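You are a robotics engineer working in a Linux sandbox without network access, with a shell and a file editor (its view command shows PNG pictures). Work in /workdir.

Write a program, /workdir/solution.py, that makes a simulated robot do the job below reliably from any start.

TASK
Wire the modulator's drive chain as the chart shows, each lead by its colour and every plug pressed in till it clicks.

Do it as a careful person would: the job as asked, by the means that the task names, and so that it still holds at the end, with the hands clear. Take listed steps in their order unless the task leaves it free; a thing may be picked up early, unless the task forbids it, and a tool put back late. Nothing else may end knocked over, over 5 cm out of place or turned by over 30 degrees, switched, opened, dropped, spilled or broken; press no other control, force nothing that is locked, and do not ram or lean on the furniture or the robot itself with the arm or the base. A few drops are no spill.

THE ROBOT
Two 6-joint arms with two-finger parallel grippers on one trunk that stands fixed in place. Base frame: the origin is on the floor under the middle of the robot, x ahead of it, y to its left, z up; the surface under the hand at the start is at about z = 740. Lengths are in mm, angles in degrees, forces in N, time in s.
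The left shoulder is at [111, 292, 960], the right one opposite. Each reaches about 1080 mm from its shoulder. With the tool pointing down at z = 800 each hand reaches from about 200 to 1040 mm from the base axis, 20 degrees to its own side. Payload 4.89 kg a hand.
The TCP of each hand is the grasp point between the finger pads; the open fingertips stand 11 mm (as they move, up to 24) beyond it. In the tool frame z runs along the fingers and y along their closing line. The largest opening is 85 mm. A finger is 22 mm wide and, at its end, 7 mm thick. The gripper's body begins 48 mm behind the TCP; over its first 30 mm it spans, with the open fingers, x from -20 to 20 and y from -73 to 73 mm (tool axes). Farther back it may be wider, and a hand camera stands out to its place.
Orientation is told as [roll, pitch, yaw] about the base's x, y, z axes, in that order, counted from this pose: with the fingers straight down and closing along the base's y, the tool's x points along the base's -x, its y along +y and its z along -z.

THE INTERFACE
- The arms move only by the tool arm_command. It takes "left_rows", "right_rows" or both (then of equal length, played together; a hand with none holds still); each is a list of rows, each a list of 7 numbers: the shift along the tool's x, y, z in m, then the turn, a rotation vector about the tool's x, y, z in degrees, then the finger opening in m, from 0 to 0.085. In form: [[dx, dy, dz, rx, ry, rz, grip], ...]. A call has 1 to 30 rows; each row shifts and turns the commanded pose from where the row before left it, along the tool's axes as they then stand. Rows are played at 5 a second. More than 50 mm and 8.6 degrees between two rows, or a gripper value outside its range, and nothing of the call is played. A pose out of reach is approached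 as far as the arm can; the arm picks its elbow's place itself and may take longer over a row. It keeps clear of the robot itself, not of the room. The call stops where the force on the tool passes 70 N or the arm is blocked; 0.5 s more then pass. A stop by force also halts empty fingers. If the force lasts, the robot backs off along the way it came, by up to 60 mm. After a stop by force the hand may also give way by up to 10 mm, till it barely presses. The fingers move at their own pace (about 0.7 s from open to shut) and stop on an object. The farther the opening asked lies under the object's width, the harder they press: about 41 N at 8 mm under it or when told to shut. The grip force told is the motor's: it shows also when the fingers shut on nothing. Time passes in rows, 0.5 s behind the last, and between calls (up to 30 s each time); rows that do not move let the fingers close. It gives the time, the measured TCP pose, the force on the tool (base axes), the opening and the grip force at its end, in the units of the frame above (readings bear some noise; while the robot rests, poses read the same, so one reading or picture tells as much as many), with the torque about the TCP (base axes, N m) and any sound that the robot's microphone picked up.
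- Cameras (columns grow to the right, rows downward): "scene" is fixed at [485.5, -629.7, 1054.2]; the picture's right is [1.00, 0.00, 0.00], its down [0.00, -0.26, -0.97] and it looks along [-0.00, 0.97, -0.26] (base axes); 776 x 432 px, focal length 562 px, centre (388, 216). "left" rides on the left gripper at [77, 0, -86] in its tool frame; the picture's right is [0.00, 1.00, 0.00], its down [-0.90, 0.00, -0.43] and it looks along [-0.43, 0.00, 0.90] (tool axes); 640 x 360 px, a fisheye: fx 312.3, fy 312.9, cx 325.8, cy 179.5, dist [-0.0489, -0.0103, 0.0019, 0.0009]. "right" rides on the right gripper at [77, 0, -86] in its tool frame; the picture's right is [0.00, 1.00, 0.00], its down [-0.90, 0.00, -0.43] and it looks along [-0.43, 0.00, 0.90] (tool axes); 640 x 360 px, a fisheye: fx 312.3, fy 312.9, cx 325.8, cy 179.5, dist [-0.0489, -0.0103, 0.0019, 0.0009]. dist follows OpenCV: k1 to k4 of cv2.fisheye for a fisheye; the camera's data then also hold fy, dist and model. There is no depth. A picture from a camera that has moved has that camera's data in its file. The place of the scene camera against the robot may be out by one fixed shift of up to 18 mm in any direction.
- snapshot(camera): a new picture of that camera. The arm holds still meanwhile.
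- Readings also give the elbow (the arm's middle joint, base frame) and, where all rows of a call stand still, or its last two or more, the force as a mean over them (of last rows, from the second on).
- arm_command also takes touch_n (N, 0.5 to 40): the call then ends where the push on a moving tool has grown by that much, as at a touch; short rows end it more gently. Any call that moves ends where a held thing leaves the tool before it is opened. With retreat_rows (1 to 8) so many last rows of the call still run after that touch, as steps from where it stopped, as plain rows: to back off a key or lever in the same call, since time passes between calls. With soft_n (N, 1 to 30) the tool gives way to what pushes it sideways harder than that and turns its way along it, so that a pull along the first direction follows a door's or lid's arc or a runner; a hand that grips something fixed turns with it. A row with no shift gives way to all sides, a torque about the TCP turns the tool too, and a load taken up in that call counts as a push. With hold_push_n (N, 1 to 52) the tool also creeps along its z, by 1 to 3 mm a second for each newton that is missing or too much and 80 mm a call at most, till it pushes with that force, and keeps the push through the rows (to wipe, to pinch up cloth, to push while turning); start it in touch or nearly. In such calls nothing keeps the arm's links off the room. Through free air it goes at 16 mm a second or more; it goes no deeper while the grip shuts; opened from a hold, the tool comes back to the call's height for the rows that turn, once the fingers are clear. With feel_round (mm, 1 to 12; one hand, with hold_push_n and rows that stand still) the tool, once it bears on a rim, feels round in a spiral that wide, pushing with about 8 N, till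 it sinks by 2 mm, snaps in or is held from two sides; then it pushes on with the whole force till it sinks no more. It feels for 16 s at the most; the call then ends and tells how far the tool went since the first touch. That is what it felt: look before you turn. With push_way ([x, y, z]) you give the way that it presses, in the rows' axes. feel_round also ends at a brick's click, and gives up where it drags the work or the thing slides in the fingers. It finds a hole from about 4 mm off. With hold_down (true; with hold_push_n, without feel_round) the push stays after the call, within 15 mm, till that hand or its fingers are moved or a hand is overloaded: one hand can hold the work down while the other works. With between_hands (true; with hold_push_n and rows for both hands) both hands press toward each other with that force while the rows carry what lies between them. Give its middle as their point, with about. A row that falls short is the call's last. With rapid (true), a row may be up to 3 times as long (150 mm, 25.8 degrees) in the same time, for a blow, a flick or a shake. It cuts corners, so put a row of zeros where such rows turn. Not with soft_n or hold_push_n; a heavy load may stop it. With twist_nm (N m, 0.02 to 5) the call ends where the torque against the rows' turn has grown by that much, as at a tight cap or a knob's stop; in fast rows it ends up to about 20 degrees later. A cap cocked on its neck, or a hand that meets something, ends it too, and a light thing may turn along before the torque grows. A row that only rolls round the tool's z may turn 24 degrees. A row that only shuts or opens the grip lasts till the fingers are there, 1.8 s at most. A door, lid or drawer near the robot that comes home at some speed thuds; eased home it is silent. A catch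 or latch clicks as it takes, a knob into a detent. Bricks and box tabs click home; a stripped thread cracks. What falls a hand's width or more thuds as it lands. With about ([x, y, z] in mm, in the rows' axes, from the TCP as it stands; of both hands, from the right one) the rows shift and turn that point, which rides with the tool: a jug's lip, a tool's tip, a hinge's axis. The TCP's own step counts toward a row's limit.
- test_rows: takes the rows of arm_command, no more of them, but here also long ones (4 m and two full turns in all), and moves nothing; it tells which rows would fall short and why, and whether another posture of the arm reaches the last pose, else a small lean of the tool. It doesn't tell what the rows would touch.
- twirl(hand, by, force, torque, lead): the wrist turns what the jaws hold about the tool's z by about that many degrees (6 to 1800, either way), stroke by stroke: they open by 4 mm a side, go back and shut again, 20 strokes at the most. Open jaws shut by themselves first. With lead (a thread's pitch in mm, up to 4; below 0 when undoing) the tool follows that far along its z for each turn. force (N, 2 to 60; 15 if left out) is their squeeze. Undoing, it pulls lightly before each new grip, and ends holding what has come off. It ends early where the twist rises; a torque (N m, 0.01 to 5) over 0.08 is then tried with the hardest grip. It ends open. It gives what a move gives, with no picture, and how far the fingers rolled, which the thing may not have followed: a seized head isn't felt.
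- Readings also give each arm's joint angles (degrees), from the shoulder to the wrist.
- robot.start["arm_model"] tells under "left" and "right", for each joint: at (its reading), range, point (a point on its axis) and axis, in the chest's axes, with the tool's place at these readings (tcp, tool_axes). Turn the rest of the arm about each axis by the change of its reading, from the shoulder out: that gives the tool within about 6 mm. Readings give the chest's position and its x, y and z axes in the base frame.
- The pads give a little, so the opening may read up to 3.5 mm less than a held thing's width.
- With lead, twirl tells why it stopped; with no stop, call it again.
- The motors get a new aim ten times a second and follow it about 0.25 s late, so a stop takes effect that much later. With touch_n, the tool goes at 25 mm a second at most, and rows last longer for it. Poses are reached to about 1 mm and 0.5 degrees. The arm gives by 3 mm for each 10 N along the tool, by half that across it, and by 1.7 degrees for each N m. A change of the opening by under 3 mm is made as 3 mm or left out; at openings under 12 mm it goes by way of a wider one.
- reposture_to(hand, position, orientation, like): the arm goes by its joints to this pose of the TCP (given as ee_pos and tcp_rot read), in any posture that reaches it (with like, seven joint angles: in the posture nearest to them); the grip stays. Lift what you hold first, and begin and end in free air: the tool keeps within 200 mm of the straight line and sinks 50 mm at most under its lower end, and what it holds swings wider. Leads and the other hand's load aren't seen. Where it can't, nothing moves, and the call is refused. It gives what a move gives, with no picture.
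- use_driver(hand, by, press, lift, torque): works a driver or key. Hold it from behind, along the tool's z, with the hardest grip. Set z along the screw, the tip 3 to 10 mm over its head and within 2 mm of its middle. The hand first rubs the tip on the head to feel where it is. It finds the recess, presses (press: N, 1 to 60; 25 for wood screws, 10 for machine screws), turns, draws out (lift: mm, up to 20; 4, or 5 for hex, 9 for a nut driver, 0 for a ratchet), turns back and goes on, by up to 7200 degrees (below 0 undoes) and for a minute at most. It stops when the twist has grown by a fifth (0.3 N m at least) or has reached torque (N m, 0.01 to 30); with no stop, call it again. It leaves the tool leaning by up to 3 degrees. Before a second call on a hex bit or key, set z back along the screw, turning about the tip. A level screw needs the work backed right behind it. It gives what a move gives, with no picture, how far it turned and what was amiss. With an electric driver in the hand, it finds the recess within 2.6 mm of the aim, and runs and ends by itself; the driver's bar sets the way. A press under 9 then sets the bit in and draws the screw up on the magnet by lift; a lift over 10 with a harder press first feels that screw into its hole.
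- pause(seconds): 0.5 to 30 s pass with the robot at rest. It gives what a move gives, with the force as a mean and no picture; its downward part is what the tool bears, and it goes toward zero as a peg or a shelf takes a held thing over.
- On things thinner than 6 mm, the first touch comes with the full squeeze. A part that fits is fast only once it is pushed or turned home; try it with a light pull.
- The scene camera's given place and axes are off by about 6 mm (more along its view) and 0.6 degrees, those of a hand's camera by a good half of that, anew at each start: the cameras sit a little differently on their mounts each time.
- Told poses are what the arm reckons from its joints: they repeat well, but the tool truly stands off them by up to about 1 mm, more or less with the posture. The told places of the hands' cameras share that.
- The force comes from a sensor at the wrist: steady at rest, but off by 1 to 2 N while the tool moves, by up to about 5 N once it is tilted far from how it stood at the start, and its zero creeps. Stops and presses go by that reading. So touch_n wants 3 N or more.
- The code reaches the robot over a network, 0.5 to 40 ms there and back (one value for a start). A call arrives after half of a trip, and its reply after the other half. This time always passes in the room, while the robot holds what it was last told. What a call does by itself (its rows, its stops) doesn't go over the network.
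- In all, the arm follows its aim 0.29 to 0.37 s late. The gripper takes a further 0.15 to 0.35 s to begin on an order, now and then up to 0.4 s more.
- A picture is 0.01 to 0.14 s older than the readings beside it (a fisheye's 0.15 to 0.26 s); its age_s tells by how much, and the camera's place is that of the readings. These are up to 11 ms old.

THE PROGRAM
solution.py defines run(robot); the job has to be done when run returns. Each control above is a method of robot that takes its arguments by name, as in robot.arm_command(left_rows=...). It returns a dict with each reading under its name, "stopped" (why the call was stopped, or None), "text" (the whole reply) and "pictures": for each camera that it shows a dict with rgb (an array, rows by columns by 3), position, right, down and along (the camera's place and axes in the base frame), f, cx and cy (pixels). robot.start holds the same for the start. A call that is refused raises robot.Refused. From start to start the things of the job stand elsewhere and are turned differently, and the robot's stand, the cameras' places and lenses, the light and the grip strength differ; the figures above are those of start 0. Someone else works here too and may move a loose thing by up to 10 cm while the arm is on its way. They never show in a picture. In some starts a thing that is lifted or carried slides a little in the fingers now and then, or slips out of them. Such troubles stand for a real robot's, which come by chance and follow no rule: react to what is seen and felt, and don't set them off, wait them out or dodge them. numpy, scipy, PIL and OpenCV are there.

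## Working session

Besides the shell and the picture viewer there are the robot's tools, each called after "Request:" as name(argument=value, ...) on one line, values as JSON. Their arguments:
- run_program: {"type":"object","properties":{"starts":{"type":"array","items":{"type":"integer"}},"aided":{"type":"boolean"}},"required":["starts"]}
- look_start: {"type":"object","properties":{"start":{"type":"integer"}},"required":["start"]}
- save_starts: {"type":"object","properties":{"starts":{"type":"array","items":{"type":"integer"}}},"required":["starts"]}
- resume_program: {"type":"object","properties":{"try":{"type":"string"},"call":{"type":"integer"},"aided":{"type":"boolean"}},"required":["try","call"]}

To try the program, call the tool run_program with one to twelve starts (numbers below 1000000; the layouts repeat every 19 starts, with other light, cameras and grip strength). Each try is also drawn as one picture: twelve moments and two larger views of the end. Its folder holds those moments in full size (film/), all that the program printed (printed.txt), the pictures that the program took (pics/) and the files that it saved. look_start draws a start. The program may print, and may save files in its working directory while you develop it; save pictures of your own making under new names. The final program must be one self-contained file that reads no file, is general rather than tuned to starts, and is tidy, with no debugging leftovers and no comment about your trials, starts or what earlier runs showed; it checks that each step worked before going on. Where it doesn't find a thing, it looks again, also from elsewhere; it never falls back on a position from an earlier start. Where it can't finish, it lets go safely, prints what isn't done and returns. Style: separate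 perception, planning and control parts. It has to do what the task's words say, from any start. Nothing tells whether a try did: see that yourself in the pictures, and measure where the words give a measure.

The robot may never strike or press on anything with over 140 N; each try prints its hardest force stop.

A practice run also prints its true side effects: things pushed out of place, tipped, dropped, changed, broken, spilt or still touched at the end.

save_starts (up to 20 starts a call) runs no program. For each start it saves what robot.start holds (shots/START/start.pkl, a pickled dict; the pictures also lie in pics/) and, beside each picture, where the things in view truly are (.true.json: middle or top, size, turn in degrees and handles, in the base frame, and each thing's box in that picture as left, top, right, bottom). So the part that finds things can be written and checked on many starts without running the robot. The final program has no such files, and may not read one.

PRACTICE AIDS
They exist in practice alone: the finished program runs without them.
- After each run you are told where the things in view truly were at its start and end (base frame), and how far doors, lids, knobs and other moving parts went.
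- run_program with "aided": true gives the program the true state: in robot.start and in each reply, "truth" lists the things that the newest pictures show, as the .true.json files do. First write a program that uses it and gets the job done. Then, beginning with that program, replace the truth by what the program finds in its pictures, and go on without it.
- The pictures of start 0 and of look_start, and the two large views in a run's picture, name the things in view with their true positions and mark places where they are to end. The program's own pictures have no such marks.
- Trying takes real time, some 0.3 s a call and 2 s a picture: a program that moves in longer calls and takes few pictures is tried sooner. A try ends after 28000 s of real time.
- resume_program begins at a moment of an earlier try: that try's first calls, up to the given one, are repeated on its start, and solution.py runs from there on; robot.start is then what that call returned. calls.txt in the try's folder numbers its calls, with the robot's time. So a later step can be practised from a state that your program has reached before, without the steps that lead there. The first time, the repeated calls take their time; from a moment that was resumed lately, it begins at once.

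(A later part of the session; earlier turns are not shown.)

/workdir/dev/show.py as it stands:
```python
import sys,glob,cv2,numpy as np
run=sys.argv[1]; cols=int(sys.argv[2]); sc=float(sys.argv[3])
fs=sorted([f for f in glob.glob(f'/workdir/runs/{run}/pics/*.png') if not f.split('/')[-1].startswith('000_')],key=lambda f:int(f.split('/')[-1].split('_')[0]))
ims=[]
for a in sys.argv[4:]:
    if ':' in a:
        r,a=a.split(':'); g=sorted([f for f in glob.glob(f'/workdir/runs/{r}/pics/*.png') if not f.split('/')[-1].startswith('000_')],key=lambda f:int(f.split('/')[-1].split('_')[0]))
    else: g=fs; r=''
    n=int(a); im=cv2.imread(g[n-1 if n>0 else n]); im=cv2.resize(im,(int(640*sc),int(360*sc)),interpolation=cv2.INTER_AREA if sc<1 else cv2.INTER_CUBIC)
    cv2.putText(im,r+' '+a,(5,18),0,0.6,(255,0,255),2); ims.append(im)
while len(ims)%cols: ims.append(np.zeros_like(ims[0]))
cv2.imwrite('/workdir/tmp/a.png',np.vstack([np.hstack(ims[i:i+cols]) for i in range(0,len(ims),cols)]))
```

```bash
cd /workdir && python3 dev/show.py 029_start192 2 1.3 -3 -2 029_start220:-3 029_start220:-2 && python3 - <<'E'
import glob,cv2,numpy as np,json,sys
fs=sorted([f for f in glob.glob('/workdir/runs/029_start192/pics/*.png') if not f.split('/')[-1].startswith('000_')],key=lambda f:int(f.split('/')[-1].split('_')[0]))
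im=cv2.imread(fs[-3]); cv2.imwrite('/workdir/tmp/b.png',cv2.resize(im[80:230,200:480],None,fx=5,fy=5,interpolation=cv2.INTER_CUBIC))
print(len(fs))
for r in ('029_start220',):
    n=0;prev=0
    for l in [l.split() for l in open(f'/workdir/runs/{r}/calls.txt')]:
        if l[3]=='snapshot':
            n+=1
            if int(l[0])-prev>4: print(n,'c'+l[0],'(%d)'%(int(l[0])-prev),end='; ')
            prev=int(l[0])
E
```

```text
77
14 c34 (7); 15 c61 (27); 20 c75 (6); 21 c107 (32); 26 c122 (7); 27 c158 (36); 70 c298 (48); 105 c379 (7); 106 c414 (35); 111 c429 (7); 112 c451 (22); 117 c466 (7); 118 c501 (35); 123 c516 (7); 124 c546 (30); 129 c561 (7); 130 c589 (28); 135 c604 (7); 136 c628 (24); 149 c660 (6); 177 c772 (54); 185 c840 (54); 193 c883 (29); 198 c898 (7); 199 c935 (37); 204 c951 (8); 209 c967 (8); 214 c983 (8); 219 c1005 (14); 222 c1027 (18); 227 c1049 (14); 232 c1064 (7); 233 c1087 (23); 
```

View /workdir/tmp/a.png

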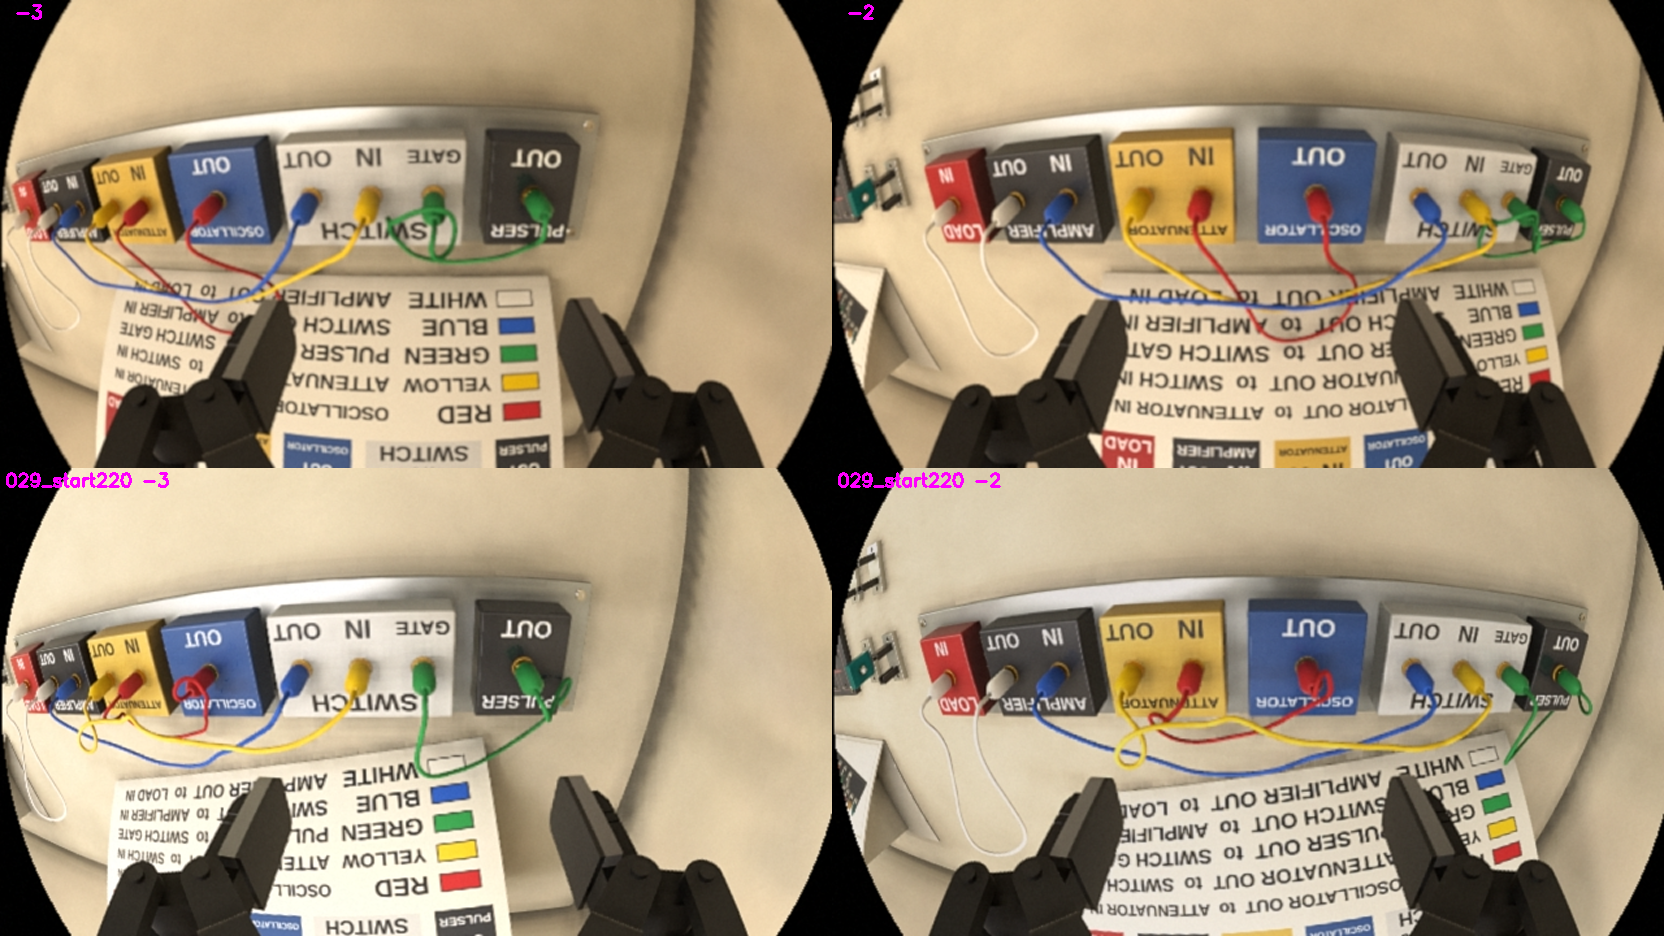

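View /workdir/tmp/b.png

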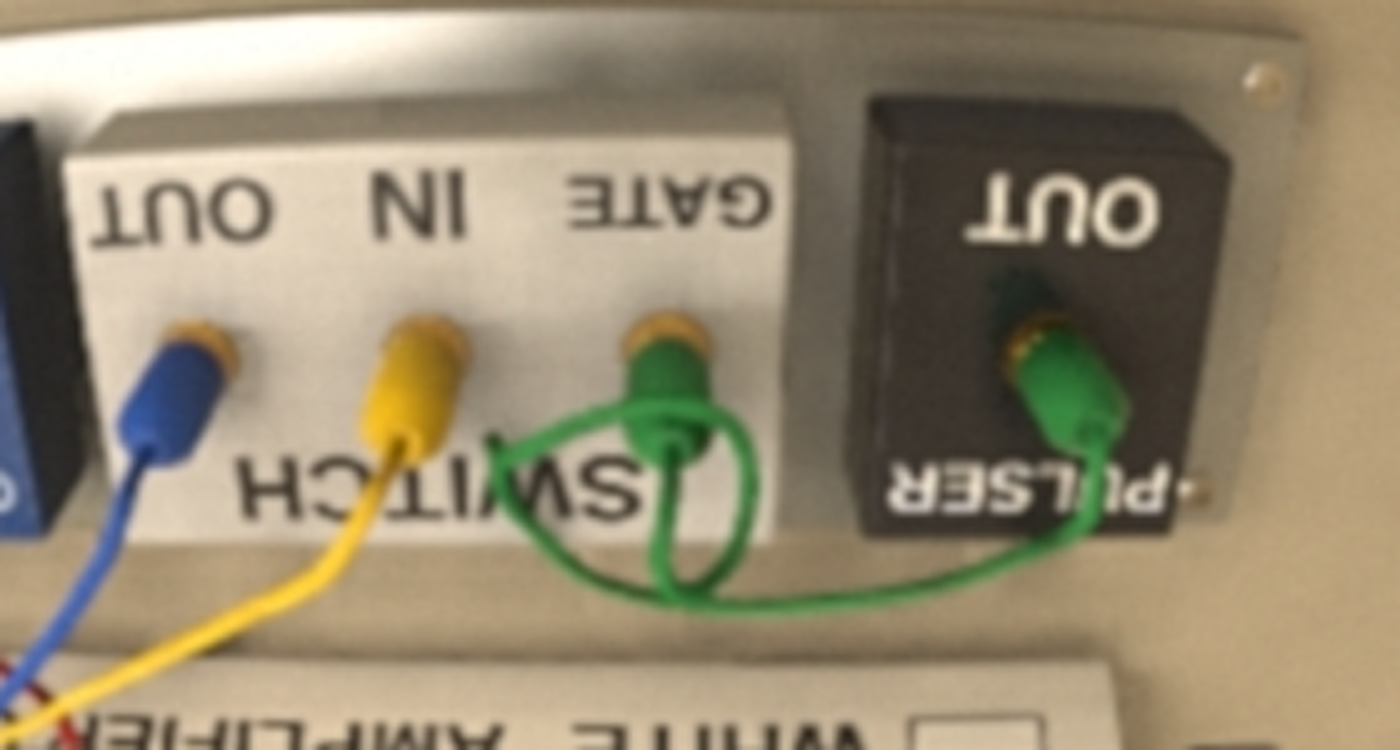

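```bash
cd /workdir && python3 dev/show.py 029_start220 3 0.8 26 27 28 29 71 141 177 178 186 194 203 220 && md5sum solution.py old/final1.py runs/029_start220/solution.py
```

```text
7aa0741c4a78dc5d312aa82e9f4aa8bf  solution.py
7aa0741c4a78dc5d312aa82e9f4aa8bf  old/final1.py
7aa0741c4a78dc5d312aa82e9f4aa8bf  runs/029_start220/solution.py
```

View /workdir/tmp/a.png

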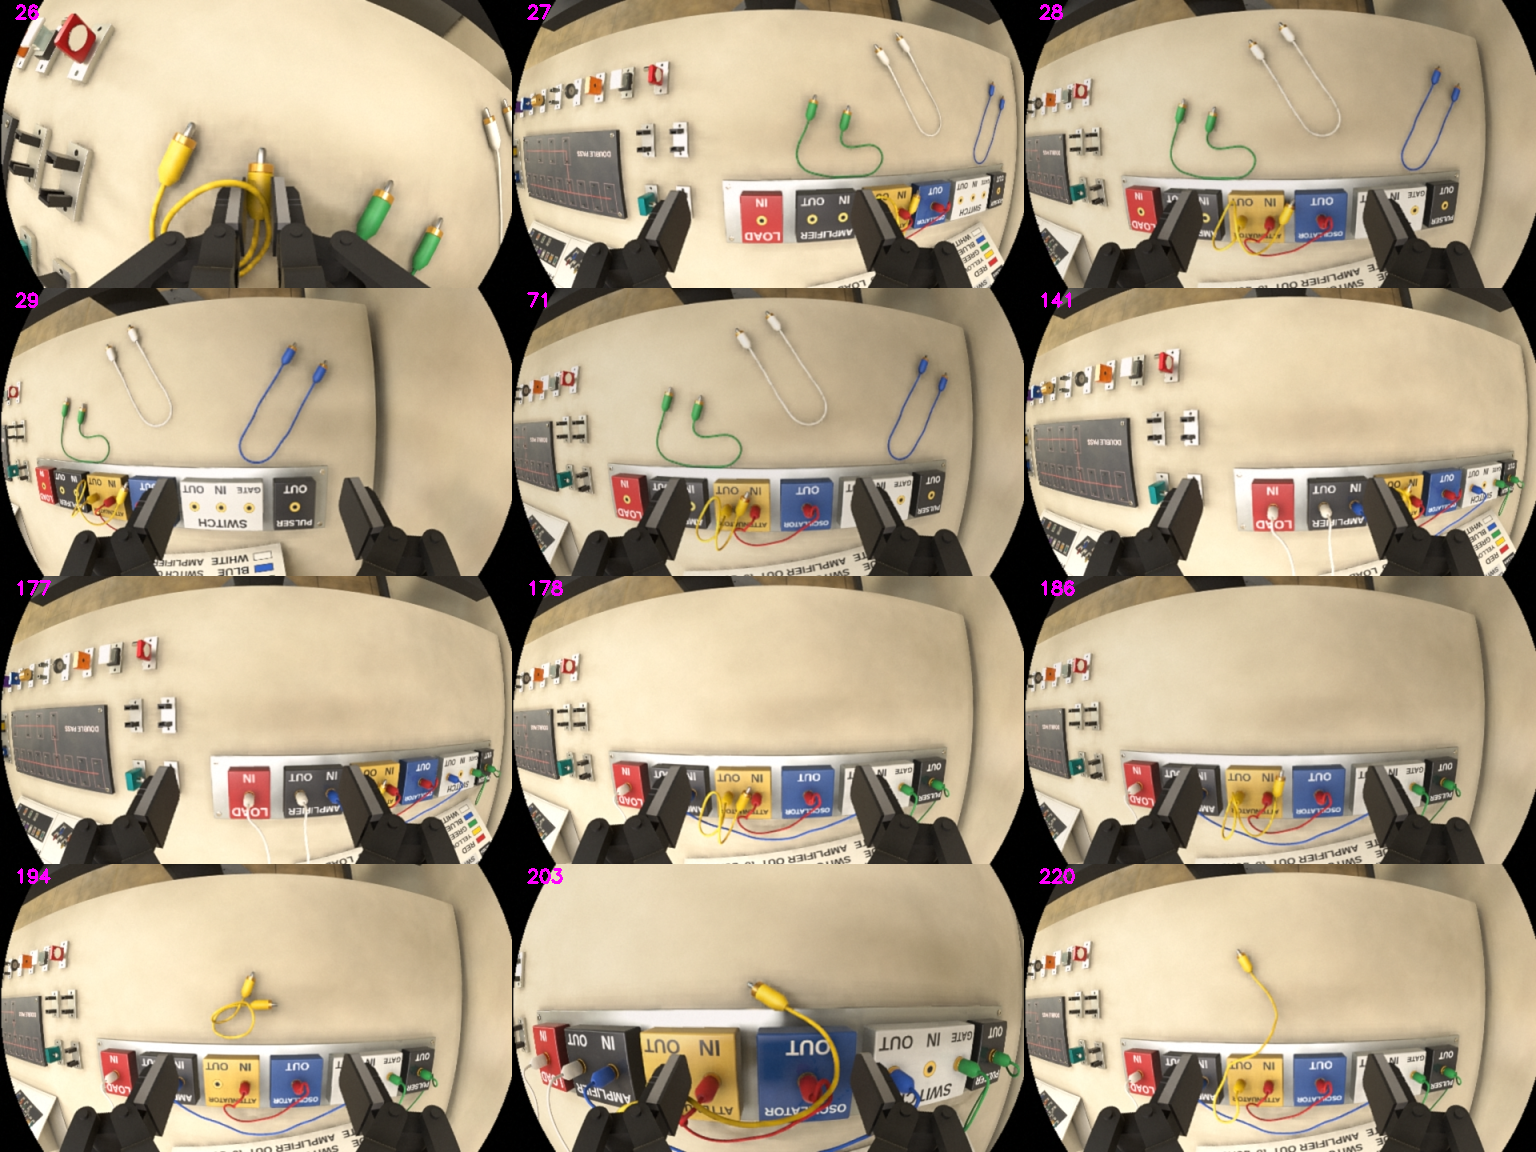

